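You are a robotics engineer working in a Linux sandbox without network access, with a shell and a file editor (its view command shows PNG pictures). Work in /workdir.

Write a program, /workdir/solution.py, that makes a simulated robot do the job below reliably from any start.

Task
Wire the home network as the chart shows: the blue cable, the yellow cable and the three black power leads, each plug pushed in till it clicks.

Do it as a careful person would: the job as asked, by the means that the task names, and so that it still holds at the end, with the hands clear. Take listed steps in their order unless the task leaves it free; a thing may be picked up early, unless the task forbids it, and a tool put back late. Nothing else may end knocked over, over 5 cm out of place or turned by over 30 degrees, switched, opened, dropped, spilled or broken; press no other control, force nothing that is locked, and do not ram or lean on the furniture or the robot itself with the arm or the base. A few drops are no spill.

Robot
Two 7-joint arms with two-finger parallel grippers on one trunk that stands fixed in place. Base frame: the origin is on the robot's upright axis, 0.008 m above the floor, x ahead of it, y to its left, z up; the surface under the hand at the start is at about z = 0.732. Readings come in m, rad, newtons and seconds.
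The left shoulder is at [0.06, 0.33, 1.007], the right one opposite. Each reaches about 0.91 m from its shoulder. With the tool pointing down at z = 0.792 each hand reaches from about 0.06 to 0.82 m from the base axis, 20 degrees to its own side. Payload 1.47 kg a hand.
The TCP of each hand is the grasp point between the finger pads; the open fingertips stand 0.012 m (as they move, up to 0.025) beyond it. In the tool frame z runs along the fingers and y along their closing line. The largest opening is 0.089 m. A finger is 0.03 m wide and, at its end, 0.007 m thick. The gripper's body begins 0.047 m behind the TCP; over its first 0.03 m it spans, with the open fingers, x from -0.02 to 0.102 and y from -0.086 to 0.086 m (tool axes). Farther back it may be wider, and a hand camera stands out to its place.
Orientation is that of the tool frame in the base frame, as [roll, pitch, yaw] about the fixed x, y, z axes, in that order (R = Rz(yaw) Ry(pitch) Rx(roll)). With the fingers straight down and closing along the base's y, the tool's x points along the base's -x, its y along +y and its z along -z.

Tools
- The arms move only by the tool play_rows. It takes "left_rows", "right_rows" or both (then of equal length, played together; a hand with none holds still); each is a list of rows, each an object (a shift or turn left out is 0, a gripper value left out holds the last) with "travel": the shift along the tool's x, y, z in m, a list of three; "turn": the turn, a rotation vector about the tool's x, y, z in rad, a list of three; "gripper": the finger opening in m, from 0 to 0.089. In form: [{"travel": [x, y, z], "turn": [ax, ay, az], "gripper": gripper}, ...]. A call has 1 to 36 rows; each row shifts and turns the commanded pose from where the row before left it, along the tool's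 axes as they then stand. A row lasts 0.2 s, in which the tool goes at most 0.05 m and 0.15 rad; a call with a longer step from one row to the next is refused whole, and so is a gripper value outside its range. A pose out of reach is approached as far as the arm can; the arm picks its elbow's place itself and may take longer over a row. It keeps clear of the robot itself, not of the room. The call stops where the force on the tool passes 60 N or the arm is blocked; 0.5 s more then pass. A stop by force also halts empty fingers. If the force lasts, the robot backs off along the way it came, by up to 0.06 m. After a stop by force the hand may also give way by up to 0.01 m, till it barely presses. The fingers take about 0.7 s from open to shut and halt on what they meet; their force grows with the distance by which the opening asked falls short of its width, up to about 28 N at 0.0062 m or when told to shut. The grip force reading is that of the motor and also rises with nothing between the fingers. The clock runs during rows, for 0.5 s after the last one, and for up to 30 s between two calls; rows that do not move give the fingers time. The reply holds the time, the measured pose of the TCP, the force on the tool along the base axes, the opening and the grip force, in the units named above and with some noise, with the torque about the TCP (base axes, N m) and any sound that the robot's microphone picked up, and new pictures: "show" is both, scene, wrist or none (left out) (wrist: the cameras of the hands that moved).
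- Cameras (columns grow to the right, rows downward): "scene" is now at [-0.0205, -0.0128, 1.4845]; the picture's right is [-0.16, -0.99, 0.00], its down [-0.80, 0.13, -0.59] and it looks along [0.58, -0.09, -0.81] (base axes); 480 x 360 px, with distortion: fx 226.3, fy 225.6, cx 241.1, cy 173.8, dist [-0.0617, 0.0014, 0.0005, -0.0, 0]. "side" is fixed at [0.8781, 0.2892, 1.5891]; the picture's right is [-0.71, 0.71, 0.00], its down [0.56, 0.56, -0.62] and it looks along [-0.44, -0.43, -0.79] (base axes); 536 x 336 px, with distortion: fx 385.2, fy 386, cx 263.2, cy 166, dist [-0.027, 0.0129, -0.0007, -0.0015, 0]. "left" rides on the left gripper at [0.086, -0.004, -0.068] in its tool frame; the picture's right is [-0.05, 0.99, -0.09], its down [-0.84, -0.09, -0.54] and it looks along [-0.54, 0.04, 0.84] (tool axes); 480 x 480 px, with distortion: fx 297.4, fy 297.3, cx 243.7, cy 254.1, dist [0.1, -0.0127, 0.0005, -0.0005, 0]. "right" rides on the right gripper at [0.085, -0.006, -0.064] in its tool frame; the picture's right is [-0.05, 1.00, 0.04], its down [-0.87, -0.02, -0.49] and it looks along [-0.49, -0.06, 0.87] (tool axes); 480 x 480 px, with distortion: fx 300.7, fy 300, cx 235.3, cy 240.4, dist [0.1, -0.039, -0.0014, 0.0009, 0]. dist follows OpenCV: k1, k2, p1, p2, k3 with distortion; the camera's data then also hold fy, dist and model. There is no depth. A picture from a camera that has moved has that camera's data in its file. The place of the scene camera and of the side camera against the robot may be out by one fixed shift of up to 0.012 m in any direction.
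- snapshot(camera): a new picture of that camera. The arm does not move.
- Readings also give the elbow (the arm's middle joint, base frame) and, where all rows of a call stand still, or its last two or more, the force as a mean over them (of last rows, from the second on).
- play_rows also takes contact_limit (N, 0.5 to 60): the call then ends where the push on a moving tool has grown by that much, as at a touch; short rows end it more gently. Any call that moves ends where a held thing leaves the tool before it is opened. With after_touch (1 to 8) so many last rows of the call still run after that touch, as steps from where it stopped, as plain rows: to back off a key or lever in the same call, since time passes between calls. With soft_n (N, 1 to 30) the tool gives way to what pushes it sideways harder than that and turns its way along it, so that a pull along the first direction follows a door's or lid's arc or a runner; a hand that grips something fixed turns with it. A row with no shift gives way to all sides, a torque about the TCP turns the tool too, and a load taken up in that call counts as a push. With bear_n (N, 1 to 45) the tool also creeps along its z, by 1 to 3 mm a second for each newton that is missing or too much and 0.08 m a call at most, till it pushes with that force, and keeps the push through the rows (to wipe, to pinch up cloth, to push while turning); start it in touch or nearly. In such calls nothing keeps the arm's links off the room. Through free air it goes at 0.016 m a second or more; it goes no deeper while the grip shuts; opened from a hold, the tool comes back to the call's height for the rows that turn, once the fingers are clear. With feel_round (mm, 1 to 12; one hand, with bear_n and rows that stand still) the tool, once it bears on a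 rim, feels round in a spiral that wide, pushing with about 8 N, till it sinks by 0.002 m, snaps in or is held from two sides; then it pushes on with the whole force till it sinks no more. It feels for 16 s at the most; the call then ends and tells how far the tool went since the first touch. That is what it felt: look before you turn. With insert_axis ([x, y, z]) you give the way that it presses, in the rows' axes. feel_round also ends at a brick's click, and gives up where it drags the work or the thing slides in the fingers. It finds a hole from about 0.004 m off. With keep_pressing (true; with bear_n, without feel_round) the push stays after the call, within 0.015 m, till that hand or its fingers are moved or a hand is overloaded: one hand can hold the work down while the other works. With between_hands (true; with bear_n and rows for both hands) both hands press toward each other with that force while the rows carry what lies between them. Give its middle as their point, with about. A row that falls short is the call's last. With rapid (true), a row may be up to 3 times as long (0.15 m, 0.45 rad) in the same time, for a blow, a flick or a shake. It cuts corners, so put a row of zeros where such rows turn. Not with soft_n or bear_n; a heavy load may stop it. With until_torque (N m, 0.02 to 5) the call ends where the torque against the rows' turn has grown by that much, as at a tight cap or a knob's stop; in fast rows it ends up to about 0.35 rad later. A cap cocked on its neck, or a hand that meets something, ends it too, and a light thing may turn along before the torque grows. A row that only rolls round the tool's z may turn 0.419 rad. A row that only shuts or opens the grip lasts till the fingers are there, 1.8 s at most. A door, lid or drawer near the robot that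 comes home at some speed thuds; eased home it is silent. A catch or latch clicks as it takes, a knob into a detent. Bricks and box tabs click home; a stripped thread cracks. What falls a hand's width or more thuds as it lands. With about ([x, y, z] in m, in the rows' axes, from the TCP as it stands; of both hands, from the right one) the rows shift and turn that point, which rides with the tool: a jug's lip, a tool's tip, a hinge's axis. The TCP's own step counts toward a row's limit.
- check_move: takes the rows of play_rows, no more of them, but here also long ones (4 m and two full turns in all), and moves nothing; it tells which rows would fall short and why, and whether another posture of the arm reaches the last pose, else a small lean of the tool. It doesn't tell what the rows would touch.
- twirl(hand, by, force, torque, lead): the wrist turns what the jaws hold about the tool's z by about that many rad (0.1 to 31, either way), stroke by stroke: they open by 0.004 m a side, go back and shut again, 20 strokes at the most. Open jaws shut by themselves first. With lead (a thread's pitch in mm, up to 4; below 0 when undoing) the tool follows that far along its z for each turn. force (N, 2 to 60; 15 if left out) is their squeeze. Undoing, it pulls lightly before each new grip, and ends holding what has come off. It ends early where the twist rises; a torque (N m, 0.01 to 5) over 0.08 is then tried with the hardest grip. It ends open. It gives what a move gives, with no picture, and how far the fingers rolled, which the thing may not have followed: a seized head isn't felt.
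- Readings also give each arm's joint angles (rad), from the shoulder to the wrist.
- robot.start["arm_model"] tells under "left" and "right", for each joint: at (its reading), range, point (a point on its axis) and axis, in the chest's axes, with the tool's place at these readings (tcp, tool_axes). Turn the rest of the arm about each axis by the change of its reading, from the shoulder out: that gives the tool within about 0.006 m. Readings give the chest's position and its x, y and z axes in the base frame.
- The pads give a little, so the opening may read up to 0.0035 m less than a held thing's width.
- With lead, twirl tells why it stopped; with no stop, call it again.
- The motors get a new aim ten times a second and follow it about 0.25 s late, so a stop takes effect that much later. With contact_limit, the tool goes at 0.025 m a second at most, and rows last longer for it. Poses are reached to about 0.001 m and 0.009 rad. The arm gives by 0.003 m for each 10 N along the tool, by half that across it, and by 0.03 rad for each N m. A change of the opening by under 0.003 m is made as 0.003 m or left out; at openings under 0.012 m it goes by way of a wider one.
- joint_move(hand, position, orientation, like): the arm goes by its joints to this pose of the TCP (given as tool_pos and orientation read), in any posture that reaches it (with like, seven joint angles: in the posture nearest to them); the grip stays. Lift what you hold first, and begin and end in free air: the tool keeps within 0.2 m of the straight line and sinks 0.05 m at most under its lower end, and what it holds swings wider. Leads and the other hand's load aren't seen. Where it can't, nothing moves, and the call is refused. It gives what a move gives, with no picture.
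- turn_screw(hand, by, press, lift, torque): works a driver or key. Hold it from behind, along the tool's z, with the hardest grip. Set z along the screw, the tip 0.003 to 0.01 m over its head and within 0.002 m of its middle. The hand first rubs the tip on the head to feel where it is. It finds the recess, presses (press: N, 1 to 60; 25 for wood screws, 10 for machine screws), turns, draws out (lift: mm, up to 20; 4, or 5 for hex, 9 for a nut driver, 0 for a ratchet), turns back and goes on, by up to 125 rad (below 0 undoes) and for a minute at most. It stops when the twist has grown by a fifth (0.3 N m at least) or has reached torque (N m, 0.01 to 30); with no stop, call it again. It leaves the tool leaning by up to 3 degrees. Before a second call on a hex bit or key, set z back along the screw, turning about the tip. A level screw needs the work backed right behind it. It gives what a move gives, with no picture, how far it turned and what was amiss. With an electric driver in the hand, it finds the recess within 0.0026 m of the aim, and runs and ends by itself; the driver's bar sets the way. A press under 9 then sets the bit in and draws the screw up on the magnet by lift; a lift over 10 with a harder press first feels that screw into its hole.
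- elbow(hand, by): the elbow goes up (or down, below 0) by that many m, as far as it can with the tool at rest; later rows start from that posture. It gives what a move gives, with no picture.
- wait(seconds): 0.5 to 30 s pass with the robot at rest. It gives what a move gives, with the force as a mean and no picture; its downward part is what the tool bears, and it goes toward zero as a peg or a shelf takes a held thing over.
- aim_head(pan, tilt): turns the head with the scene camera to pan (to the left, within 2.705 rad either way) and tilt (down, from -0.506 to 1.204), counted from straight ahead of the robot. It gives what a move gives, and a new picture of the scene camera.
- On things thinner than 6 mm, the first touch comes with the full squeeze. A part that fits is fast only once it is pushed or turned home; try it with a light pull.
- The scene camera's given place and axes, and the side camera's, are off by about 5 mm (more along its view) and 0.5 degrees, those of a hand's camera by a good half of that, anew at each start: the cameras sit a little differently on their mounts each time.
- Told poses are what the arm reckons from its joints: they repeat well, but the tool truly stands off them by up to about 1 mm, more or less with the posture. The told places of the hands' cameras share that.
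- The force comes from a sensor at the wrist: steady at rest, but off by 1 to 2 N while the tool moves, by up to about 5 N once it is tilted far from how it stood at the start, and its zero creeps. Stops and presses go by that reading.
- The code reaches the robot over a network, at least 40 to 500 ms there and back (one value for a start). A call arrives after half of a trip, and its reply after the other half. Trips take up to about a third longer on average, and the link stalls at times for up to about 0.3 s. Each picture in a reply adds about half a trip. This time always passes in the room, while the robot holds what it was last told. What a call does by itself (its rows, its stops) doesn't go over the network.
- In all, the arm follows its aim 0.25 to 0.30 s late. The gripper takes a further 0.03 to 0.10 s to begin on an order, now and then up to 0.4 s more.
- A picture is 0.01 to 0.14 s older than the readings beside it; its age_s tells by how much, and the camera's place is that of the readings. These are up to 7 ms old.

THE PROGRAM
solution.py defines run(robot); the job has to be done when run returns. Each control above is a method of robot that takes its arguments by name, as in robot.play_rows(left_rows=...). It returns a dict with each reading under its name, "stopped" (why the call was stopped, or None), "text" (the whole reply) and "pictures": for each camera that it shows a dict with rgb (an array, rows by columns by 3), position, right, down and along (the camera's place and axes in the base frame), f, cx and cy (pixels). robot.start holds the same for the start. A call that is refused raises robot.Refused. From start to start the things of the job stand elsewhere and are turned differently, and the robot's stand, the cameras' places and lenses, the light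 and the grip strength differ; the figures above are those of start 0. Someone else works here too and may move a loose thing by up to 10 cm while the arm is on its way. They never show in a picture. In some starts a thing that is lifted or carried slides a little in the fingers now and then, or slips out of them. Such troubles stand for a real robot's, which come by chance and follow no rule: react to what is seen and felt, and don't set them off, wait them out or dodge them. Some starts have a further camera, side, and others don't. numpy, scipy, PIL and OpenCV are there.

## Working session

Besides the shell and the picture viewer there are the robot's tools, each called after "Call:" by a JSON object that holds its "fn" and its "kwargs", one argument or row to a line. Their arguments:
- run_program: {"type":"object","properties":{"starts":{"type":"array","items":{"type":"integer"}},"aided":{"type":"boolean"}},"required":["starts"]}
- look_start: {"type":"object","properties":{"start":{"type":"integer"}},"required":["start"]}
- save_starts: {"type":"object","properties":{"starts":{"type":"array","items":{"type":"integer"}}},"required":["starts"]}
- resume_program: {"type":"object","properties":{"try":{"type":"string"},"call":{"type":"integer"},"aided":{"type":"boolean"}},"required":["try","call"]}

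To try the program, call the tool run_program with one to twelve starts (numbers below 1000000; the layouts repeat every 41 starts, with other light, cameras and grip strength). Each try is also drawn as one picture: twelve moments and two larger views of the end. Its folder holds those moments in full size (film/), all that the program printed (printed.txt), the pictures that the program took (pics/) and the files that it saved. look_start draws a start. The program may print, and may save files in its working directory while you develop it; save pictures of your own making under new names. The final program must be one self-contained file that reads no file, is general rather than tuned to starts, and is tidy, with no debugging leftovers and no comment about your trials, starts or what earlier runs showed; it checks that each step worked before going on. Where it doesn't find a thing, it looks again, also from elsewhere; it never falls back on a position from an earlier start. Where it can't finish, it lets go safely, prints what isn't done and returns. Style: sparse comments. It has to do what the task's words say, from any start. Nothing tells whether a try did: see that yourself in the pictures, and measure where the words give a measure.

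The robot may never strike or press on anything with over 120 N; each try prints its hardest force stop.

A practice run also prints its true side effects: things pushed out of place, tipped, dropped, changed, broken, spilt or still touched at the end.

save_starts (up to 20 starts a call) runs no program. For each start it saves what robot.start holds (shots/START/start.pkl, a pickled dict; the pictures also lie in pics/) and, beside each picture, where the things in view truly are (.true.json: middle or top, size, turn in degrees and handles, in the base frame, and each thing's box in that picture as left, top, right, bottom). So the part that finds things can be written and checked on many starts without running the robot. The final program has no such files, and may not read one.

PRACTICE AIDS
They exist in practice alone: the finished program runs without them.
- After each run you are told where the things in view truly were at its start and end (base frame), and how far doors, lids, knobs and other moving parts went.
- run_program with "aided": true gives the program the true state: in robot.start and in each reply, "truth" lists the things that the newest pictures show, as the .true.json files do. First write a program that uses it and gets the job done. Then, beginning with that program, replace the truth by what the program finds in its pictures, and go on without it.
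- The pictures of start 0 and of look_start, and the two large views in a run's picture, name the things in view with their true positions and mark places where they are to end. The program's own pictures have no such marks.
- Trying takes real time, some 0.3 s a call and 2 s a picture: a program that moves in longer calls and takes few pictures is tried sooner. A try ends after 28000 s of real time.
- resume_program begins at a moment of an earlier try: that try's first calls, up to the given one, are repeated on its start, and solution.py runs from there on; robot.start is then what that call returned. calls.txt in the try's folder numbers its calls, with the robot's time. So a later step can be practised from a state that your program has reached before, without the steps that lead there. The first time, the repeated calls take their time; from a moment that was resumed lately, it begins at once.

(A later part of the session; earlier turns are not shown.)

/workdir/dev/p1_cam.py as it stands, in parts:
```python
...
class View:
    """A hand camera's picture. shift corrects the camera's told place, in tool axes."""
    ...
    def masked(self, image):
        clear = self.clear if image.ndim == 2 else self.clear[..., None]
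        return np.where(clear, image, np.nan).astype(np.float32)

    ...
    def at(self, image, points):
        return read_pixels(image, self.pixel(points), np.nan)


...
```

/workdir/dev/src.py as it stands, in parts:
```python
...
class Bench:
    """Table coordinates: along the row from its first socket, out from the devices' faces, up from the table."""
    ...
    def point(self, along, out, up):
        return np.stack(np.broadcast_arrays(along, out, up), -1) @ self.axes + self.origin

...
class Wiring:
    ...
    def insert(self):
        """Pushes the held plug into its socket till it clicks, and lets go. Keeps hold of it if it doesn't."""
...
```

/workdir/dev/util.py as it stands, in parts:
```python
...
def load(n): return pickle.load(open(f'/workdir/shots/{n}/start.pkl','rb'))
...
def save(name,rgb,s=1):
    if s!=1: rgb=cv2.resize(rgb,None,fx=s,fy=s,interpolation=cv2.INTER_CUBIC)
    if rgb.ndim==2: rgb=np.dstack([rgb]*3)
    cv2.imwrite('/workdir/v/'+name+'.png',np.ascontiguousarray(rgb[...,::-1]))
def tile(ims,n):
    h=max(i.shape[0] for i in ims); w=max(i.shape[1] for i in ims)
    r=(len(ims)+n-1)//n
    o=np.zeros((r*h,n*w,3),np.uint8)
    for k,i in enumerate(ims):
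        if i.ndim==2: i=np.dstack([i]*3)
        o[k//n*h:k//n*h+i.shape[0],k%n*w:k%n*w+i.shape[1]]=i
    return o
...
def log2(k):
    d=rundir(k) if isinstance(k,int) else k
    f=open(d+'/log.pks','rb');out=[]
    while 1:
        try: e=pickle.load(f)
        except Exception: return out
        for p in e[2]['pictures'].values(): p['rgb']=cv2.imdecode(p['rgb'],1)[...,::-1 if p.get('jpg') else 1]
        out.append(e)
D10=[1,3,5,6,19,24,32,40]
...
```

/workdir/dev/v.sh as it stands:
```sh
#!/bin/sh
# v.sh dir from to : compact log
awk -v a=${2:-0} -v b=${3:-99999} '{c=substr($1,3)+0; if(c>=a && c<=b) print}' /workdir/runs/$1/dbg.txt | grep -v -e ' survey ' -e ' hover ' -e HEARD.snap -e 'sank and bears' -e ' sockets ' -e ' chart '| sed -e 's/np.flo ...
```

```bash
cd /workdir && for n in 2 4 34 35; do echo == $n; dev/v.sh 011_start$n | grep -e before -e push -e FEEL -e SEATED -e HEARD -e STOP -e LOST -e PAIR | cut -c1-110 | awk '{printf "%s\n",$0}' | sed -e 's/ t[0-9]*\]/]/' | head -75; done
```

```text
== 2
[c55] PAIR ['a0(554,156,33,-94 m0.79)', 'a4(-2,176,7,94 m0.81)']
[c73] before a0(425,32,42,0 m0.80 e -0.7 -0.4 -0.2 0 t90)
[c74] push 22 depth 7.6 [ 7.798 0.73 0.531 0.3 -11.016 -0.592] 0.012
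[c74] SEATED 7
[c91] before a4(285,32,40,0 m0.62 e 0.5 -0.3 0.3 0 t90)
[c92] push 22 depth -0.7 [ 0.227 -4.177 -5.099 -15.098 -33.046 6.567] 0.012
[c94] FEEL depth 8.8 [ 9.127 0.423 1.501 -3.308 -17.047 3.573] 0.012
[c94] SEATED 5
[c116] PAIR ['a5(109,130,34,77 m0.76)', 'a2(664,83,7,-85 m0.84)']
[c117] before a5(0,30,42,0 m0.76 e 1.4 0.4 0.6 0 t88)
[c118] push 22 depth 1.5 [ 1.548 0.374 1.15 2.486 -3.001 4.59 ] 0.012
[c120] FEEL depth 8.6 [ 9.648 1.674 2.15 -2.484 -47.004 -28.592] 0.012
[c120] SEATED 0
[c170] before a2(377,31,41,0 m0.70 e 0.0 0.5 0.3 1 t90)
[c171] push 22 depth 8.7 [ 9.079 1.566 0.69 3.248 -18.399 -10.539] 0.0123
[c171] SEATED 6
[c187] before a1(568,31,42,0 m0.75 e -1.0 0.3 1.0 0 t90)
[c188] push 22 depth 7.5 [ 7.711 0.931 0.876 -1.935 -14.01 -7.589] 0.012
[c188] SEATED 9
[c350] before l6(60,34,41,0 m0.86 e 0.1 -0.5 -0.1 0 t90)
[c351] push 22 depth 0.8 [ 0.957 -0.267 0.406 -1.633 -8.154 1.592] 0.0157
[c353] FEEL depth 12.1 [ 12.957 1.633 0.606 -1.684 -40.154 -26.593] 0.0151
[c353] SEATED 1
[c510] before u8(238,34,42,0 m0.88 e 0.8 -0.2 1.0 0 t90)
[c511] push 22 depth 0.6 [ 0.622 0.513 -1.049 -2.632 -4.994 1.592] 0.0151
[c513] FEEL depth 12.5 [ 12.822 0.813 1.651 -3.616 -18.994 3.592] 0.0151
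[c513] SEATED 4
[c529] before u9(616,34,44,0 m0.90 e -0.7 0.4 0.4 0 t90)
[c530] push 22 depth 10.7 [ 10.914 0.712 1.499 0.085 -11.007 -6.589] 0.0151
[c530] SEATED 10
[c607] HEARD pop
[c607] STOP stopped in row 10 (left hand): the force on the tool passed its limit at 60 N (the readings 
== 4
[c63] PAIR ['a3(622,178,34,-115 m0.75)', 'a4(79,143,7,51 m0.74)']
[c64] before a3(427,32,42,0 m0.75 e -0.6 0.3 0.5 0 t90)
[c65] push 22 depth 1.3 [ 1.442 0.124 0.249 4.052 -6.999 -1.592] 0.012
[c67] FEEL depth 8.8 [ 9.342 -0.576 0.349 4.277 -25.998 10.591] 0.012
[c67] SEATED 7
[c83] before a4(284,27,38,0 m0.70 e -0.1 0.4 1.3 0 t90)
[c84] push 22 depth -3.2 [ -2.764 -1.9 -5.871 -0.712 -26.987 10.591] 0.012
[c86] FEEL depth 5.7 [ 6.336 0.9 4.829 -8.778 -28.988 7.592] 0.012
[c86] SEATED 5
[c128] PAIR ['a5(787,195,34,-83 m0.72)', 'a1(314,-13,7,171 m0.65 ERR 28.9 -29.1 -37.2 171 t88)']
[c163] before a1(0,32,42,0 m0.82 e -0.1 0.2 -0.6 0 t84)
[c164] push 22 depth 0.9 [ 1.091 0.002 2.128 -0.945 -7.014 -1.592] 0.012
[c166] FEEL depth 3.9 [ 5.491 0.302 3.728 -9.879 -72.014 -0.407] 0.012
[c167] push 46 depth 3.8 [ 6.091 0.102 4.628 -8.307 -103.016 6.58 ] 0.012
[c220] before a5(378,32,45,0 m0.72 ERR 0.1 0.1 0.1 -179 t88)
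[c221] push 22 depth 7.6 [ 7.959 0.167 0.5 7.04 -16.003 -3.592] 0.012
[c222] push 46 depth 9.2 [ 9.859 0.667 0.7 11.034 -28.002 -10.592] 0.012
[c222] SEATED 6
[c256] before a1(0,32,41,0 m0.77 ERR 0.0 -0.2 0.3 179 t90)
[c257] push 22 depth 1.2 [ 1.319 0.049 1.126 1.815 3.991 -3.591] 0.012
[c259] FEEL depth 9.4 [10.119 -0.551 1.826 2.7 35.992 -1.593] 0.012
[c259] SEATED 0
[c275] before a0(569,30,42,0 m0.80 e 0.4 0.1 0.9 0 t90)
[c276] push 22 depth 1.0 [ 1.163 0.647 0.9 -0.882 -5.998 0.407] 0.012
[c278] FEEL depth 9.2 [ 9.663 -0.253 1.3 6.161 -23.998 7.592] 0.012
[c278] SEATED 9
[c298] before a2(473,32,46,0 m0.78 e -0.2 0.2 0.9 0 t90)
[c299] push 22 depth 8.2 [ 8.511 -0.135 0.601 -3.506 15.998 8.59 ] 0.012
[c299] SEATED 8
[c332] before l6(148,32,38,0 m0.88 e -1.5 0.1 0.2 0 t88)
[c333] push 22 depth -4.1 [ -3.835 0.581 -1.837 5.758 -11.465 -10.587] 0.0156
[c335] FEEL depth -1.3 [ -2.135 -1.019 3.063 -24.041 37.554 22.517] 0.0152
[c336] push 46 depth 8.8 [ 8.365 -1.819 3.363 -11.368 16.535 8.577] 0.0152
[c336] SEATED 2
[c433] before u8(615,34,42,0 m0.87 e -0.5 -0.1 0.7 0 t90)
[c434] push 22 depth 7.6 [ 7.526 0.287 1.024 -6.822 4.002 1.591] 0.0152
[c435] push 46 depth 11.0 [ 11.326 -0.013 1.024 -1.074 -15.997 -7.59 ] 0.0148
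[c435] SEATED 10
[c451] before u9(238,32,39,0 m0.86 e -1.5 0.6 0.8 0 t90)
[c452] push 22 depth -5.2 [-5.047 -0.016 -0.35 -2.948 -6.999 -1.592] 0.0152
[c454] FEEL depth 7.7 [ 7.753 -0.916 3.75 2.611 -1.996 12.583] 0.0152
[c454] SEATED 4
== 34
[c75] PAIR ['a0(611,81,36,-84 m0.72)', 'a5(245,159,7,-89 m0.43 ERR -160.5 -8.5 1.9 -178 t90)']
[c76] before a0(425,29,43,0 m0.72 e 0.2 0.3 0.8 0 t90)
[c77] push 22 depth 9.2 [ 9.233 1.736 1.478 -3.311 -9. -3.591] 0.0121
[c77] SEATED 7
[c128] before a5(284,31,42,0 m0.70 ERR 1.1 0.1 1.0 179 t95)
[c129] push 22 depth 7.4 [ 7.535 1.264 0.427 3.763 -9.006 -1.592] 0.0121
[c129] SEATED 5
[c149] PAIR ['a2(639,158,35,-83 m0.76)', 'a1(316,-12,7,165 m0.66 ERR -27.3 32.4 -35.1 -14 t93)']
[c234] before a1(0,30,42,0 m0.72 e -0.4 -0.7 1.2 0 t90)
[c235] push 22 depth -0.0 [ 0.007 -0.207 1.325 3.876 -1.017 1.591] 0.0121
[c237] FEEL depth 8.3 [ 9.307 1.493 2.525 -7.232 -51.017 5.593] 0.0121
[c237] SEATED 0
[c270] before a2(377,31,42,0 m0.68 e 0.5 0.4 0.8 0 t90)
[c271] push 22 depth 2.1 [ 2.116 0.632 1.625 -3.256 -2.001 -1.591] 0.0121
[c272] push 46 depth 10.1 [ 10.216 1.532 1.925 -2.397 -11. -6.589] 0.0121
[c272] SEATED 6
[c288] before a3(570,30,42,0 m0.73 e 0.5 0.1 1.0 0 t90)
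[c289] push 22 depth 1.4 [ 1.405 0.884 1.954 -3.311 -2.986 -3.591] 0.0121
[c291] FEEL depth 8.9 [ 9.105 1.684 2.554 -1.182 -17.987 0.593] 0.0121
[c291] SEATED 9
[c460] before l6(152,32,39,0 m0.88 e -0.1 0.4 0.9 0 t90)
[c461] push 22 depth -1.3 [ -0.838 -0.608 -2.296 1.541 -19.058 -11.59 ] 0.0152
[c463] FEEL depth 11.8 [11.762 1.692 2.704 4.903 -5.043 29.572] 0.0152
[c463] SEATED 2
[c479] before l7(58,33,42,0 m0.67 e -1.2 0.2 0.6 0 t90)
[c480] push 22 depth 11.5 [11.563 1.366 0.975 -0.456 -7.992 6.551] 0.0152
[c480] SEATED 1
[c496] before u8(237,32,42,0 m0.94 e -2.1 0.3 0.3 0 t90)
[c497] push 22 depth -0.2 [-0.108 0.255 1.124 -1.059 -4.99 3.59 ] 0.0152
[c499] FEEL depth 11.0 [ 11.192 2.155 1.624 -7.407 -16.99 -8.59 ] 0.0152
[c499] SEATED 4
[c515] before u9(615,33,42,0 m0.94 e 0.1 0.3 1.2 0 t90)
[c516] push 22 depth 0.3 [ 0.434 -0.146 0.474 1.755 -6.997 -1.592] 0.0152
[c518] FEEL depth 12.0 [ 12.234 1.354 2.674 -0.156 -16.997 1.592] 0.0149
[c518] SEATED 10
== 35
[c88] PAIR ['a2(633,196,34,-119 m0.75)', 'a0(83,201,7,77 m0.91)']
[c89] before a2(428,30,42,0 m0.75 e -0.5 -0.1 0.7 0 t90)
[c90] push 22 depth 1.2 [ 1.317 0.299 0.149 -1.55 -7.996 -0.407] 0.0121
[c92] FEEL depth 9.5 [ 9.917 0.999 0.449 -0.662 -20.995 -6.591] 0.0121
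[c92] SEATED 7
[c108] before a0(284,31,43,0 m0.80 ERR 0.8 0.7 -0.9 -91 t94)
[c109] push 22 depth 8.6 [ 8.781 1.005 -0.651 1.817 -10.998 1.553] 0.0121
[c109] SEATED 5
[c133] PAIR ['a1(672,128,33,-112 m0.71)', 'a3(124,156,7,115 m0.87)']
[c134] before a1(378,32,43,0 m0.71 e -0.6 -0.4 0.9 0 t90)
[c135] push 22 depth 7.9 [ 7.992 1.577 0.099 2.295 -7.991 -5.59 ] 0.0121
[c135] SEATED 6
[c151] before a3(0,30,42,0 m0.73 e -1.5 0.1 -0.3 0 t88)
[c152] push 22 depth -0.2 [-0.112 0.392 0.475 -2.481 -8.008 1.592] 0.0121
[c154] FEEL depth 8.0 [ 8.188 1.292 1.375 -0.637 -15.008 -3.591] 0.0121
[c154] SEATED 0
[c171] before a4(568,31,40,0 m0.73 e 0.2 -0.3 1.0 0 t90)
[c172] push 22 depth 1.2 [ 1.187 0.273 0.074 6.582 -2.033 3.591] 0.0121
[c174] FEEL depth 9.5 [ 10.087 0.773 0.374 4.452 -32.033 -3.593] 0.0121
[c174] SEATED 9
[c214] STOP stopped in row 1 (left hand): the force on the tool passed its limit at 60 N (the readings ar
[c216] before a5(475,29,41,0 m0.69 e -0.7 0.4 1.2 0 t90)
[c217] push 22 depth 0.0 [ 0.086 0.208 -0.576 4.589 -4.995 3.59 ] 0.0121
[c219] FEEL depth 8.3 [ 8.786 1.408 0.224 -4.514 -25.995 1.592] 0.0121
[c219] SEATED 8
[c235] before l6(59,34,42,0 m0.84 e -0.7 0.2 0.9 0 t90)
[c236] push 22 depth 1.9 [ 2.099 0.441 -1.747 1.553 -12.008 3.592] 0.0148
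[c238] FEEL depth 13.9 [ 14.699 1.441 0.253 -0.56 -40.008 7.593] 0.0148
[c238] SEATED 1
[c288] STOP stopped in row 10 (left hand): the force on the tool passed its limit at 88 N (the readings a
[c292] STOP stopped in row 4 (left hand): the force on the tool passed its limit at 84 N (the readings ar
[c297] STOP stopped in row 6 (left hand): the force on the tool passed its limit at 81 N (the readings ar
[c313] STOP stopped in row 11 (left hand): the held thing left the tool
[c330] STOP stopped in row 10 (left hand): the force on the tool passed its limit at 79 N (the readings a
[c330] LOST 0.0
[c346] HEARD pop
[c453] before u9(240,34,42,0 m0.86 e -0.0 -0.2 -0.1 0 t87)
[c454] push 22 depth 1.3 [ 1.377 -0.009 -0.1 -4.376 -2.99 4.59 ] 0.0151
[c456] FEEL depth 13.4 [ 13.977 1.691 0. -3.548 -34.991 -3.593] 0.0151
[c456] SEATED 4
[c489] before u8(616,33,41,0 m0.81 e -1.4 -0.1 0.2 0 t90)
[c490] push 22 depth -0.3 [-0.251 0.327 -0.975 -4.523 -3.995 0.407] 0.0148
[c492] FEEL depth 12.2 [ 13.149 1.027 1.725 4.446 -49.995 1.593] 0.0151
[c492] SEATED 10
```

```bash
cd /workdir && dev/v.sh 011_start35 172 350 | grep -v -e SHORT -e before -e push -e FEEL | sed -e 's/ t[0-9]*\]/]/' | cut -c1-120
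```

```text
[c174] SEATED 9
[c180] FETCH left a5(204,102,7,73 m0.64) socket 8 tries 2
[c184] inspect a5(204,99,6,68 m0.68 e -0.5 -0.9 0.6 -3 t90) raw 4.0 [-0.12 0.03]
[c184] grasp [0.487 0.228 0.765 1.273 0.04 0.2 ] cov 0.30 ready 0 blocked 0.001 gap 0.011
[c188] pick short 0.0016 width 0.0121 [-0.3, -0.1, 4.1]
[c189] lay down 0.22 0.2 1.272 crowd 0.0
[c206] JOINT_MOVE
[c206] FETCH left a5(210,206,7,73 m0.71) socket 8 tries 3
[c210] inspect a5(211,206,6,75 m0.69 e -0.9 -0.4 0.6 0 t90) raw 4.2 [ 0.015 -0.06 ]
[c210] grasp [0.372 0.194 0.762 1.406 0.04 0. ] cov 0.56 ready 1 blocked 0.000 gap 0.097
[c214] STOP stopped in row 1 (left hand): the force on the tool passed its limit at 60 N (the readings are from after th
[c214] pick short 0.0009 width 0.0121 [0.6, 0.2, 1.5]
[c219] SEATED 8
[c225] FETCH left l6(-15,96,7,70 m0.85) socket 1 tries 1
[c229] inspect l6(-17,94,6,67 m0.84 e -0.7 -0.5 1.1 0 t90) raw 5.3 [-0.03 0.03]
[c229] grasp [0.462 0.432 0.762 1.265 0.04 0. ] cov 0.58 ready 1 blocked 0.006 gap 0.012
[c233] pick short 0.0010 width 0.0148 [0.3, -0.1, 1.6]
[c238] SEATED 1
[c244] FETCH left l7(416,114,7,-76 m0.41) socket 2 tries 1
[c248] inspect l7(416,112,6,-73 m0.42 e -0.7 0.4 0.1 0 t86) raw 5.8 [-0.015 -0. ]
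[c248] grasp [ 0.485 -0.011 0.767 1.945 -0.12 -0.2 ] cov 0.20 ready 0 blocked 0.018 gap 0.031
[c252] pick short 0.0015 width 0.0148 [0.2, 0.3, 3.7]
[c253] lay down 0.415 0.16 -1.1972 crowd 0.001
[c261] FETCH left l7(415,157,7,-79 m0.41) socket 2 tries 2
[c265] inspect l7(414,155,6,-80 m0.48 e -1.2 0.6 0.1 2 t90) raw 4.8 [ 0.03 -0. ]
[c265] grasp [ 0.436 -0.01 0.767 1.816 -0.04 -0.3 ] cov 0.20 ready 0 blocked 0.010 gap 0.068
[c269] pick short 0.0014 width 0.0160 [3.5, 0.2, 3.9]
[c270] lay down 0.37 0.2 -1.321 crowd 0.0028
[c278] FETCH left l7(390,184,7,-87 m0.64) socket 2 tries 3
[c282] inspect l7(390,182,6,-88 m0.62 e -0.9 0.4 0.1 -1 t89) raw 5.5 [-0. -0.]
[c282] grasp [ 0.413 0.015 0.767 1.688 -0.12 -0. ] cov 0.28 ready 0 blocked 0.007 gap 0.074
[c286] pick short 0.0010 width 0.0151 [5.4, -2.0, 2.5]
[c287] lay down 0.235 0.16 -1.4561 crowd 0.0
[c288] STOP stopped in row 10 (left hand): the force on the tool passed its limit at 88 N (the readings are from after t
[c292] STOP stopped in row 4 (left hand): the force on the tool passed its limit at 84 N (the readings are from after th
[c297] STOP stopped in row 6 (left hand): the force on the tool passed its limit at 81 N (the readings are from after th
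[c303] FETCH left l7(384,151,7,-76 m0.41) socket 2 tries 4
[c307] inspect l7(383,150,6,-76 m0.61 e -0.7 0.8 0.1 -1 t87) raw 6.0 [-0.03 -0. ]
[c307] grasp [ 0.441 0.036 0.764 1.883 -0.04 -0.1 ] cov 0.64 ready 0 blocked 0.014 gap 0.047
[c307] tow cord 41 leash 0.0475 cost 0.0475 [0.338 0.163 0.003]
[c307] tow to [0.305 0.212 0.003] 0.2674 0.2414 0.4 0.126
[c312] pinch 0.002 0.0073 [1.0, -1.3, 4.1]
[c313] STOP stopped in row 11 (left hand): the held thing left the tool
[c320] FETCH left l7(386,171,7,-83 m0.56) socket 2 tries 5
[c324] inspect l7(386,170,6,-84 m0.61 e -1.2 0.4 0.1 0 t89) raw 6.0 [-0. -0.]
[c324] grasp [ 0.422 0.04 0.763 1.753 -0.12 -0. ] cov 0.50 ready 1 blocked 0.041 gap 0.062
[c328] pick short 0.0008 width 0.0148 [0.2, 0.0, 1.1]
[c330] STOP stopped in row 10 (left hand): the force on the tool passed its limit at 79 N (the readings are from after t
[c330] LOST 0.0
[c336] FETCH left l7(321,65,7,-27 m0.51) socket 2 tries 6
[c340] inspect l7(321,65,10,-31 m0.69 e -0.4 -0.3 -0.1 0 t91) raw 10.2 [ 0.06 -0.15]
[c340] grasp [ 0.5 0.111 0.767 2.677 -0.12 -0.2 ] cov 0.19 ready 0 blocked 0.079 gap 0.018
[c340] tow cord 41 leash 0.0878 cost 0.1311 [0.274 0.14 0.002]
[c340] tow to [0.301 0.184 0.003] 0.2865 0.2708 0.4 0.1349
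[c345] pinch 0.0044 0.0034 [0.4, -0.2, 1.5]
[c346] HEARD pop
```

```bash
cd /workdir/dev && cat > sv.py <<'E'
# sv.py run c1 c2 ... : rectified mosaics of the surveys ending at or before these calls
import sys; from util import *; from src import *
d='/workdir/runs/'+sys.argv[1]; L=log2(d); S=[]
f=open(d+'/state.pks','rb')
while 1:
    try: S.append(pickle.load(f))
    except Exception: break
b=Bench(S[0][1],S[0][2]); shift=S[0][5]; ims=[]
def mosaic(views,px=0.001):
    g=b.point(np.arange(-0.17,0.85,px)[None],np.arange(-0.05,0.36,px)[:,None],0.004); tot=0; W=0
    for v in views:
        im=v.at(v.masked(v.rgb),g); w=np.isfinite(im[...,0])/np.linalg.norm(g-v.eye,axis=2)**40
        tot=tot+np.nan_to_num(im)*w[...,None]; W=W+w
    return np.clip(tot/np.maximum(W,1e-9)[...,None],0,255).astype(np.uint8)
for c in map(int,sys.argv[2:]):
    idx=[i for i in range(c+1) if 'survey' in L[i][0] and L[i][2]['pictures']]
    k=len(idx)-1
    while k and idx[k]-idx[k-1]<4 and idx[-1]-idx[k-1]<8: k-=1
    views=[View(L[i][2],h,shift[h]) for i in idx[k:] for h in L[i][2]['pictures']]
    ims.append(lab(mosaic(views,0.0014),idx[-1]))
save('a',tile(ims,2))
E
python3 sv.py 011_start35 30 185 225 245 275 310 325 345
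```

```text
Traceback (most recent call last):
  File "/workdir/dev/sv.py", line 19, in <module>
    views=[View(L[i][2],h,shift[h]) for i in idx[k:] for h in L[i][2]['pictures']]
           ~~~~^^^^^^^^^^^^^^^^^^^^
  File "/workdir/dev/src.py", line 113, in __init__
    self.tcp, self.tool = tool_pose(reading, hand)
                          ~~~~~~~~~^^^^^^^^^^^^^^^
  File "/workdir/dev/src.py", line 48, in tool_pose
    return (np.array(reading[hand + '_tool_pos'], float),
                     ~~~~~~~^^^^^^^^^^^^^^^^^^^^
KeyError: 'right_tool_pos'
```

View /workdir/v/a.png

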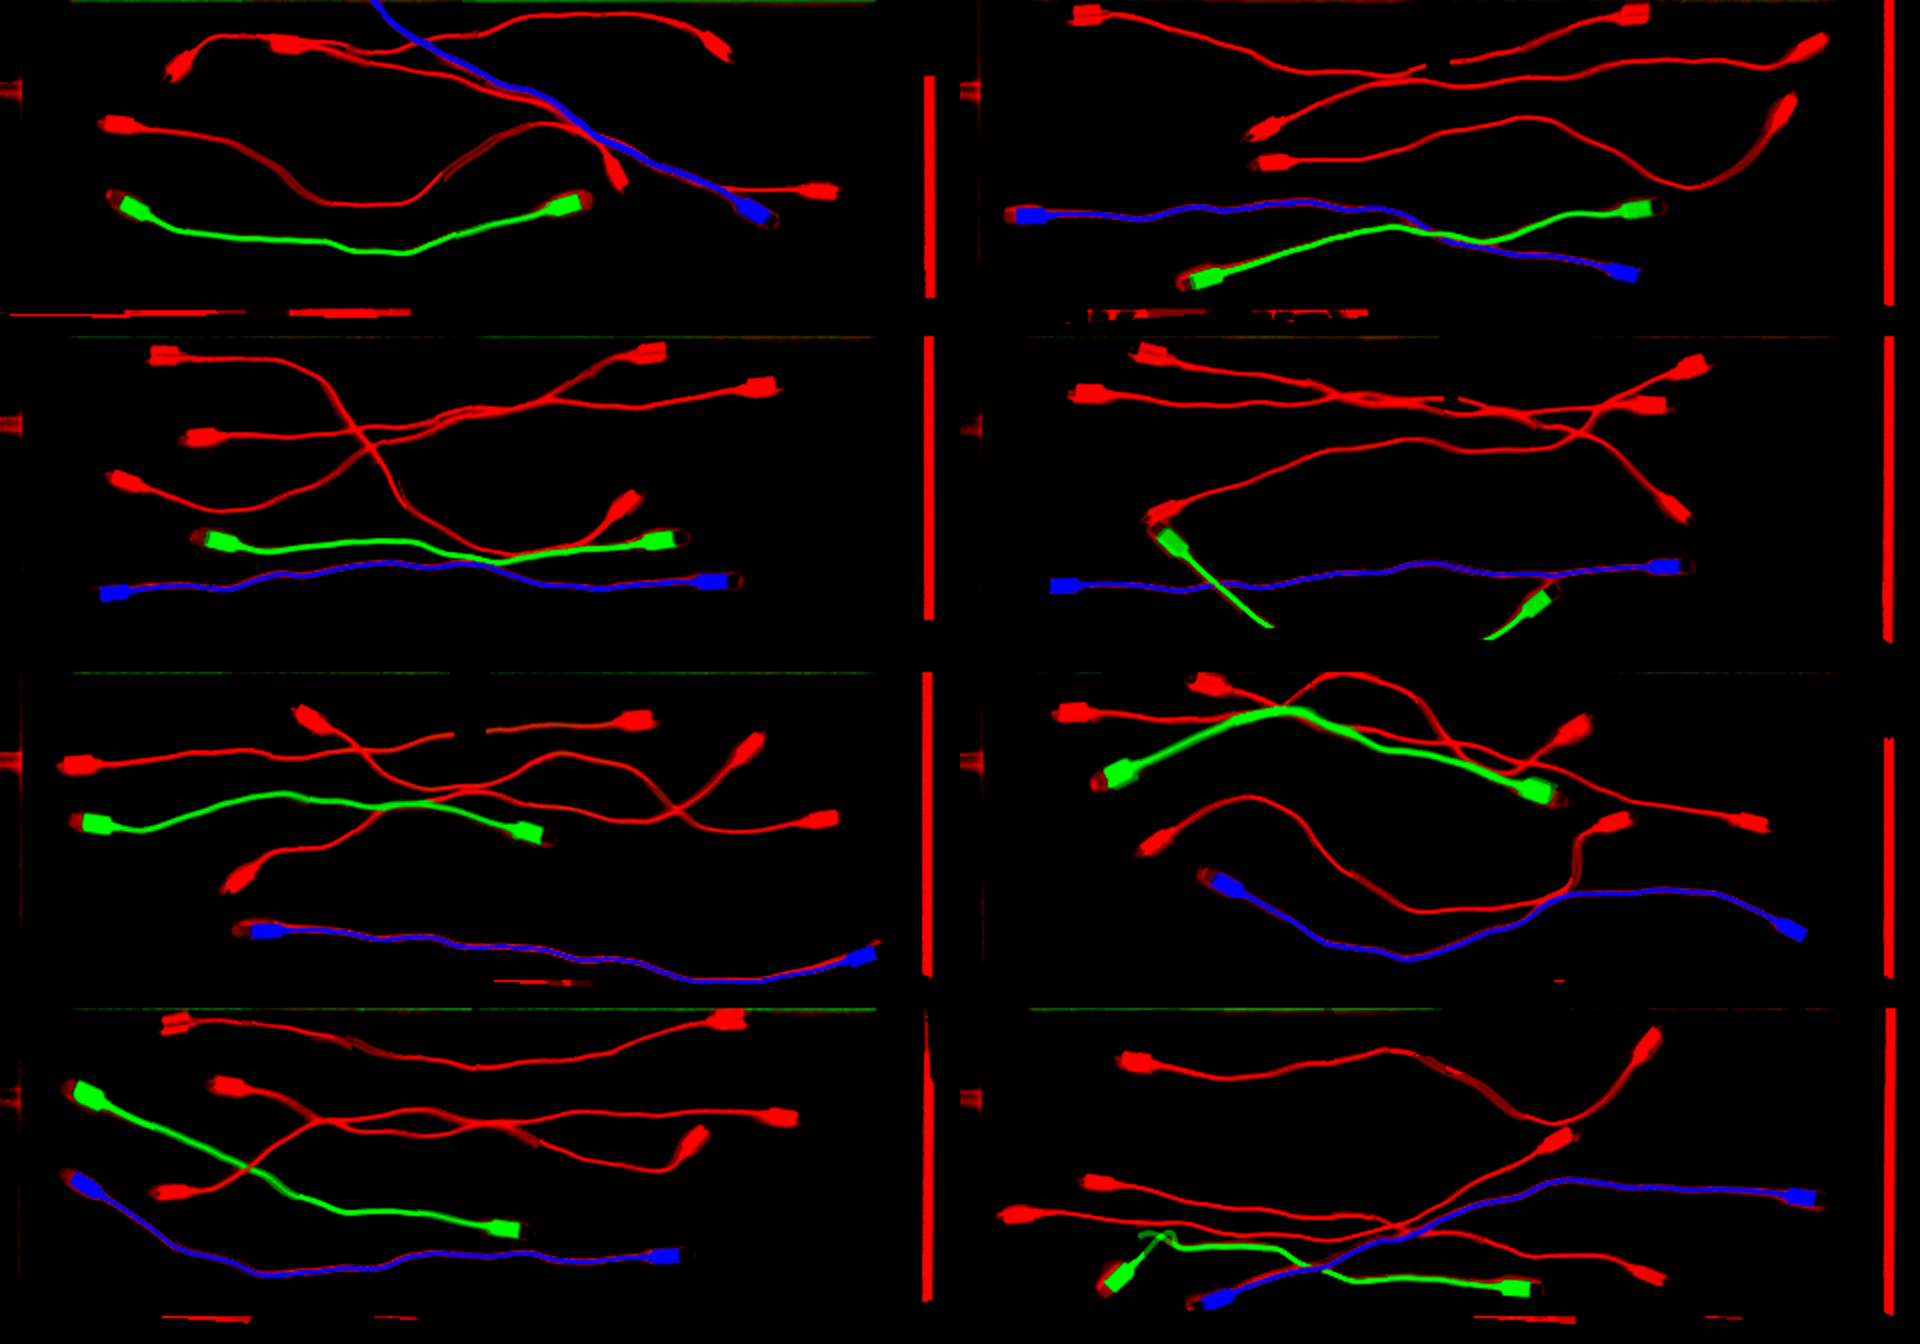

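```bash
cd /workdir/dev && python3 - <<'E'
s=open('util.py').read()
s=s.replace("""        for p in e[2]['pictures'].values(): p['rgb']=cv2.imdecode(p['rgb'],1)[...,::-1 if p.get('jpg') else 1]
        out.append(e)""","""        for c,p in e[2]['pictures'].items(): e[2]['pictures'][c]=Lazy(p)
        if out:
            for k_,v in out[-1][2].items():
                if k_.startswith(('left_','right_')): e[2].setdefault(k_,v)
        out.append(e)
class Lazy(dict):
    def __getitem__(s,k):
        v=dict.__getitem__(s,k)
        return cv2.imdecode(v,1)[...,::-1 if s.get('jpg') else 1] if k=='rgb' else v
def states(d):
    f=open(d+'/state.pks','rb'); S=[]
    while 1:
        try: S.append(pickle.load(f))
        except Exception: return S""")
open('util.py','w').write(s)
E
python3 sv.py 011_start35 30 185 225 245 280 310 325 345; python3 - <<'E'
import sys; sys.path.insert(0,'/workdir/dev')
from util import *
L=log2('/workdir/runs/011_start35')
for i in (212,213,214,215,288,292,297,330):
    t,n,r,k=L[i]; print(i,t,n,{a:(len(b) if 'rows' in a else b) for a,b in k.items()}); print(r['text'][:700]); print()
E
```

```text
212 _logged_step/fetch/pick play_rows {'left_rows': 6, 'contact_limit': 6}
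t: 447.3
left_tool_pos: [0.3725, 0.1946, 0.7757]
left_orientation: [3.138, 0.04, -1.732]
left_contact_force: [0.4, -0.2, 1.4]
left_ft_torque: [0.04, 0.06, 0.0]
left_grip_width: 0.0228
left_grasp_force: 0.1
left_joint angles: [0.895, -0.002, -0.478, 2.704, -0.089, 0.456, -1.234]
left_elbow: [0.1082, 0.3089, 1.3002]
right_tool_pos: [0.4961, -0.3921, 0.9407]
right_orientation: [-3.14, 0.051, -3.056]
right_contact_force: [-0.3, -0.1, -0.2]
right_ft_torque: [0.02, -0.03, -0.02]
right_grip_width: 0.0887
right_grasp_force: 0.2
right_joint angles: [1.389, -0.675, -1.332, 2.197, -0.719, 1.178, -2.82]
right_elbow: [0.079, -0.5102, 1.244]
left joints allow a turn about the tool's z of: [1.745, -4.189]


213 _logged_step/fetch/pick play_rows {'left_rows': 7, 'contact_limit': 5}
t: 449.4
left_tool_pos: [0.3725, 0.1943, 0.7615]
left_orientation: [3.14, 0.04, -1.732]
left_contact_force: [0.7, 0.2, 1.3]
left_ft_torque: [-0.02, 0.1, 0.0]
left_grip_width: 0.0228
left_grasp_force: 0.0
left_joint angles: [0.895, 0.054, -0.466, 2.705, -0.035, 0.4, -1.271]
left_elbow: [0.1181, 0.2961, 1.297]
right_tool_pos: [0.4961, -0.3921, 0.9407]
right_orientation: [-3.14, 0.051, -3.056]
right_contact_force: [-0.3, -0.1, -0.5]
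right_ft_torque: [0.02, -0.03, -0.02]
right_grip_width: 0.0887
right_grasp_force: 0.1
right_joint angles: [1.389, -0.675, -1.332, 2.197, -0.719, 1.178, -2.82]
right_elbow: [0.079, -0.5102, 1.244]
left joints allow a turn about the tool's z of: [1.745, -4.363]
chest 

214 _logged_step/fetch/pick/grip play_rows {'left_rows': 1}
t: 450.3
left_tool_pos: [0.3725, 0.1944, 0.7615]
left_orientation: [3.14, 0.04, -1.732]
left_contact_force: [0.6, 0.2, 1.5]
left_mean force: [-0.11, 0.5, 3.7]
left_ft_torque: [-0.02, 0.09, 0.0]
left_grip_width: 0.0121
left_grasp_force: 27.7
left_joint angles: [0.895, 0.054, -0.466, 2.705, -0.035, 0.401, -1.271]
left_elbow: [0.1181, 0.2961, 1.297]
right_tool_pos: [0.4961, -0.3921, 0.9407]
right_orientation: [-3.14, 0.051, -3.056]
right_contact_force: [-0.5, -0.2, -0.2]
right_mean force: [-0.22, -0.12, -0.4]
right_ft_torque: [0.04, -0.06, -0.01]
right_grip_width: 0.0887
right_grasp_force: 0.1
right_joint angles: [1.389, -0.675, -1.332, 2.197, -0.719, 1.178, -2.82]
right_elbow: [0.079, -0.5102,

215 _logged_step/fetch/pick play_rows {'left_rows': 3}
t: 452.4
left_tool_pos: [0.3721, 0.1923, 0.7893]
left_orientation: [3.14, 0.04, -1.732]
left_contact_force: [0.7, -0.1, 1.1]
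left_ft_torque: [0.03, 0.12, 0.01]
left_grip_width: 0.0121
left_grasp_force: 28.4
left_joint angles: [0.887, -0.054, -0.468, 2.697, -0.129, 0.51, -1.199]
left_elbow: [0.0979, 0.3212, 1.3019]
right_tool_pos: [0.4961, -0.3921, 0.9407]
right_orientation: [-3.14, 0.051, -3.056]
right_contact_force: [-0.4, -0.2, -0.3]
right_ft_torque: [0.04, -0.04, -0.02]
right_grip_width: 0.0887
right_grasp_force: 0.1
right_joint angles: [1.389, -0.675, -1.332, 2.197, -0.719, 1.178, -2.82]
right_elbow: [0.079, -0.5102, 1.244]
left joints allow a turn about the tool's z of: [1.92, -4.189]
c

288 _logged_step/lay_down/carry play_rows {'left_rows': 12}
t: 614.0
left_tool_pos: [0.4412, 0.1118, 0.8358]
left_orientation: [-3.088, -0.209, -1.484]
left_contact_force: [12.8, -16.6, -2.8]
left_ft_torque: [-0.28, -0.16, -0.01]
left_grip_width: 0.0151
left_grasp_force: 27.9
left_joint angles: [2.079, -0.937, -1.581, 2.393, -1.11, 0.899, -0.26]
left_elbow: [0.221, 0.511, 1.18]
right_tool_pos: [0.4966, -0.393, 0.9404]
right_orientation: [-3.138, 0.045, -3.058]
right_contact_force: [-0.2, -0.6, -0.5]
right_ft_torque: [0.09, -0.02, -0.01]
right_grip_width: 0.0887
right_grasp_force: 0.0
right_joint angles: [1.393, -0.667, -1.337, 2.192, -0.712, 1.182, -2.824]
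right_elbow: [0.08, -0.5079, 1.2451]
left joints allow a turn about the tool's z of: [2.793, -4

292 survey/look play_rows {'left_rows': 15, 'right_rows': 15, 'show': 'wrist'}
t: 623.5
left_tool_pos: [0.4329, 0.1312, 0.8543]
left_orientation: [-3.089, -0.237, -1.803]
left_contact_force: [10.4, -20.3, -7.0]
left_ft_torque: [0.11, 0.3, -0.64]
left_grip_width: 0.0887
left_grasp_force: 0.2
left_joint angles: [1.979, -1.038, -1.494, 2.393, -1.028, 1.016, -0.668]
left_elbow: [0.2068, 0.5391, 1.1589]
right_tool_pos: [0.4562, -0.3211, 0.9292]
right_orientation: [-3.138, -0.08, -3.06]
right_contact_force: [-0.1, -0.2, -0.5]
right_ft_torque: [0.03, -0.01, 0.0]
right_grip_width: 0.0887
right_grasp_force: 0.1
right_joint angles: [1.463, -0.604, -1.269, 2.255, -0.597, 1.244, -2.704]
right_elbow: [0.0929, -0.4879, 1.257]
left joints allow a turn about the tool's z of: [2.443, -

297 survey/look play_rows {'left_rows': 11, 'right_rows': 11, 'show': 'wrist'}
t: 629.8
left_tool_pos: [0.4217, 0.1524, 0.8754]
left_orientation: [-3.115, -0.208, -2.313]
left_contact_force: [0.4, 1.8, 2.4]
left_ft_torque: [-0.08, 0.0, 0.01]
left_grip_width: 0.0887
left_grasp_force: 0.2
left_joint angles: [2.002, -1.126, -1.415, 2.304, -0.949, 1.281, -1.197]
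left_elbow: [0.215, 0.546, 1.141]
right_tool_pos: [0.4157, -0.1304, 0.9241]
right_orientation: [-3.14, -0.15, -3.049]
right_contact_force: [-3.1, 3.6, 1.2]
right_ft_torque: [-0.31, -0.35, 0.04]
right_grip_width: 0.0887
right_grasp_force: 0.1
right_joint angles: [1.957, -0.349, -1.386, 2.196, -0.293, 1.168, -2.491]
right_elbow: [0.1422, -0.3939, 1.286]
left joints allow a turn about the tool's z of: [1.92, -5.061]
r

330 _logged_step/insert/carry play_rows {'left_rows': 20}
t: 697.9
left_tool_pos: [0.4496, 0.1459, 0.834]
left_orientation: [3.112, -0.183, -0.62]
left_contact_force: [1.1, 1.3, 0.9]
left_ft_torque: [-0.06, 0.15, -0.03]
left_grip_width: 0.0
left_grasp_force: 22.4
left_joint angles: [2.007, -0.942, -1.55, 2.419, -1.197, 0.958, 0.607]
left_elbow: [0.2071, 0.522, 1.18]
right_tool_pos: [0.4952, -0.3978, 0.9411]
right_orientation: [-3.14, 0.045, -3.067]
right_contact_force: [-0.2, 0.2, 0.0]
right_ft_torque: [0.0, -0.03, -0.03]
right_grip_width: 0.0887
right_grasp_force: 0.1
right_joint angles: [1.337, -0.574, -1.332, 2.203, -0.625, 1.124, -2.896]
right_elbow: [0.075, -0.486, 1.26]
left joints allow a turn about the tool's z of: [3.665, -4.014]
chest pos
```

View /workdir/v/a.png

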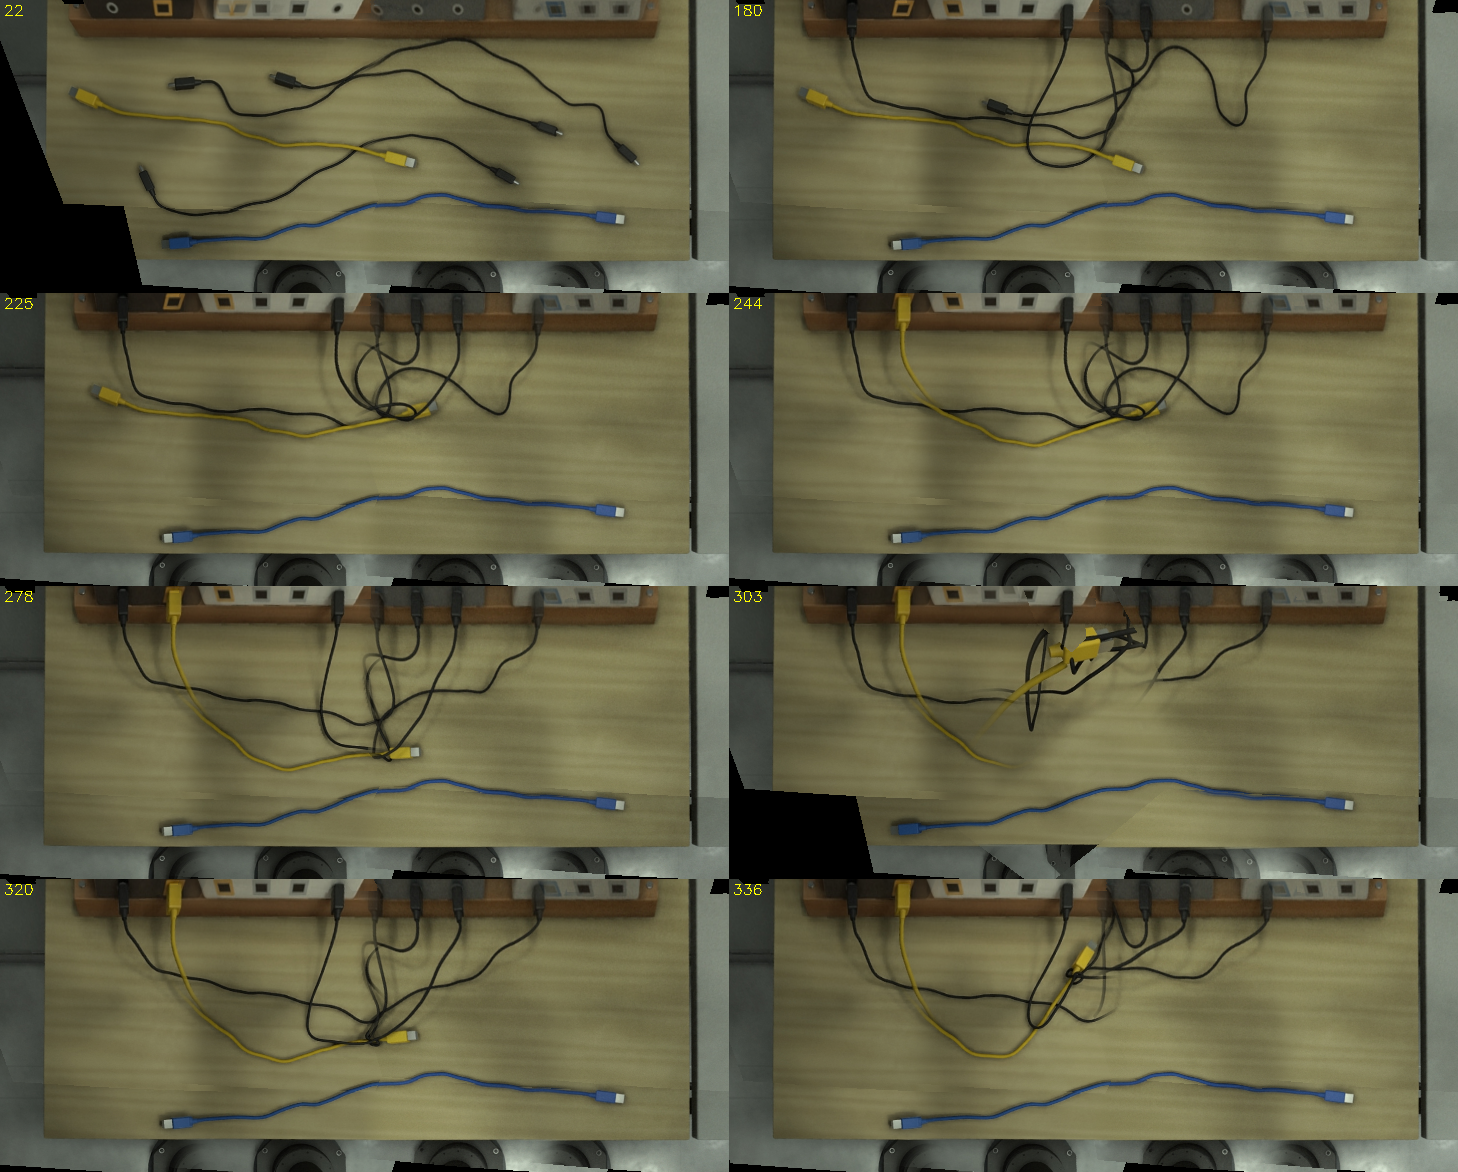

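```bash
cd /workdir && for a in "2 190 345" "4 336 380" "34 292 360"; do set -- $a; echo == $1; dev/v.sh 011_start$1 $2 $3 | grep -v -e SHORT -e before -e push -e FEEL -e inspect -e JOINT| sed -e 's/ t[0-9]*\]/]/' | cut -c1-100 | head -22; done; cd dev; python3 sv.py 011_start2 30 100 180 200 360 540; cp ../v/a.png ../v/b.png; python3 sv.py 011_start4 30 310 345 365 ; python3 -c "
import cv2,numpy as np
cv2.imwrite('/workdir/v/a.png',np.vstack([cv2.imread('/workdir/v/b.png'),cv2.imread('/workdir/v/a.png')]))"
```

```text
== 2
[c194] FETCH right a3(61,140,7,94 m0.69) socket 8 tries 1
[c204] grasp [ 0.442 0.236 0.779 -1.488 -0.04 0.3 ] cov 0.77 ready 0 blocked 0.002 gap 0.060
[c209] FETCH right a3(61,140,7,94 m0.68) socket 8 tries 2
[c219] grasp [ 0.441 0.24 0.781 -1.516 0.2 0.3 ] cov 0.85 ready 0 blocked 0.000 gap 0.058
[c224] FETCH left a3(61,140,7,94 m0.66) socket 8 tries 3
[c228] grasp [ 0.449 0.241 0.777 1.651 0.04 -0.1 ] cov 0.63 ready 0 blocked 0.003 gap 0.042
[c232] pick short 0.0023 width 0.0129 [0.0, 0.0, -0.4]
[c233] lay down 0.1 0.2 1.6428 crowd 0.0
[c241] FETCH right a3(83,201,7,105 m0.65) socket 8 tries 4
[c251] grasp [ 0.381 0.212 0.782 -1.315 0.4 0.3 ] cov 0.71 ready 0 blocked 0.009 gap 0.124
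[c251] tow cord 41 leash 0.1255 cost 0.1969 [0.206 0.161 0.007]
[c251] tow to [0.135 0.227 0.003] 0.2494 0.2788 -0.8 0.0824
[c257] pinch 0.0 0.0032 [0.1, 0.0, 0.1]
[c265] FETCH right a3(83,202,7,105 m0.65) socket 8 tries 5
[c275] grasp [ 0.381 0.211 0.779 -1.26 -0.04 0.3 ] cov 0.55 ready 0 blocked 0.024 gap 0.116
[c280] FETCH left a3(82,202,7,105 m0.64) socket 8 tries 6
[c284] grasp [0.39 0.214 0.776 1.934 0.12 0. ] cov 0.69 ready 0 blocked 0.008 gap 0.091
[c288] pick short 0.0007 width 0.0120 [-0.1, 0.2, 0.0]
[c289] lay down 0.145 0.22 1.9374 crowd 0.0005
[c297] FETCH right a3(129,235,7,116 m0.65) socket 8 tries 7
[c305] grasp [ 0.369 0.148 0.778 -1.018 -0.12 0.1 ] cov 0.14 ready 0 blocked 0.028 gap 0.112
[c309] pick short 0.0007 width 0.0123 [-0.4, 0.0, 0.6]
== 4
[c336] SEATED 2
[c342] FETCH left l7(-12,201,7,114 m0.00 ERR -143.4 86.7 73.8 7 t35) socket 1 tries 1
[c350] FETCH left l7(-12,201,7,114 m0.00 ERR -143.4 86.7 73.8 7 t35) socket 1 tries 2
[c358] FETCH left l7(-12,201,7,114 m0.00 ERR -143.4 86.7 73.8 7 t35) socket 1 tries 3
[c366] FETCH left l7(-12,201,7,114 m0.00 ERR -143.4 86.7 73.8 7 t35) socket 1 tries 4
[c374] FETCH left l7(-12,201,7,114 m0.00 ERR -143.4 86.7 73.8 7 t35) socket 1 tries 5
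== 34
[c297] FETCH left a4(82,95,7,75 m0.66) socket 8 tries 1
[c301] grasp [0.463 0.213 0.762 1.448 0.04 0. ] cov 0.78 ready 0 blocked 0.000 gap 0.023
[c305] pick short 0.0010 width 0.0124 [0.1, 0.2, 0.3]
[c306] lay down 0.1 0.2 1.4485 crowd 0.0
[c314] FETCH left a4(92,200,7,102 m0.60) socket 8 tries 2
[c318] grasp [0.36 0.19 0.762 1.884 0.04 0. ] cov 0.78 ready 0 blocked 0.000 gap 0.099
[c322] pick short 0.0007 width 0.0121 [0.0, 0.2, 0.4]
[c323] lay down 0.115 0.24 1.8846 crowd 0.0
[c331] FETCH left a4(111,240,7,120 m0.57) socket 8 tries 3
[c335] grasp [0.322 0.167 0.762 2.224 0.04 0. ] cov 0.78 ready 0 blocked 0.000 gap 0.121
[c339] pick short 0.0018 width 0.0121 [0.0, 0.6, 0.3]
[c340] lay down 0.1 0.2 2.0168 crowd 0.0014
[c348] FETCH left a4(101,201,7,109 m0.56) socket 8 tries 4
[c352] grasp [0.36 0.181 0.762 2.048 0.04 0. ] cov 0.78 ready 0 blocked 0.000 gap 0.097
[c352] tow cord 41 leash 0.047 cost 0.0534 [0.145 0.185 0.003]
[c352] tow to [0.152 0.232 0.003] 0.1923 0.2567 -0.9 0.0885
[c357] pinch 0.0025 0.0 [-0.1, 0.4, 0.1]
```

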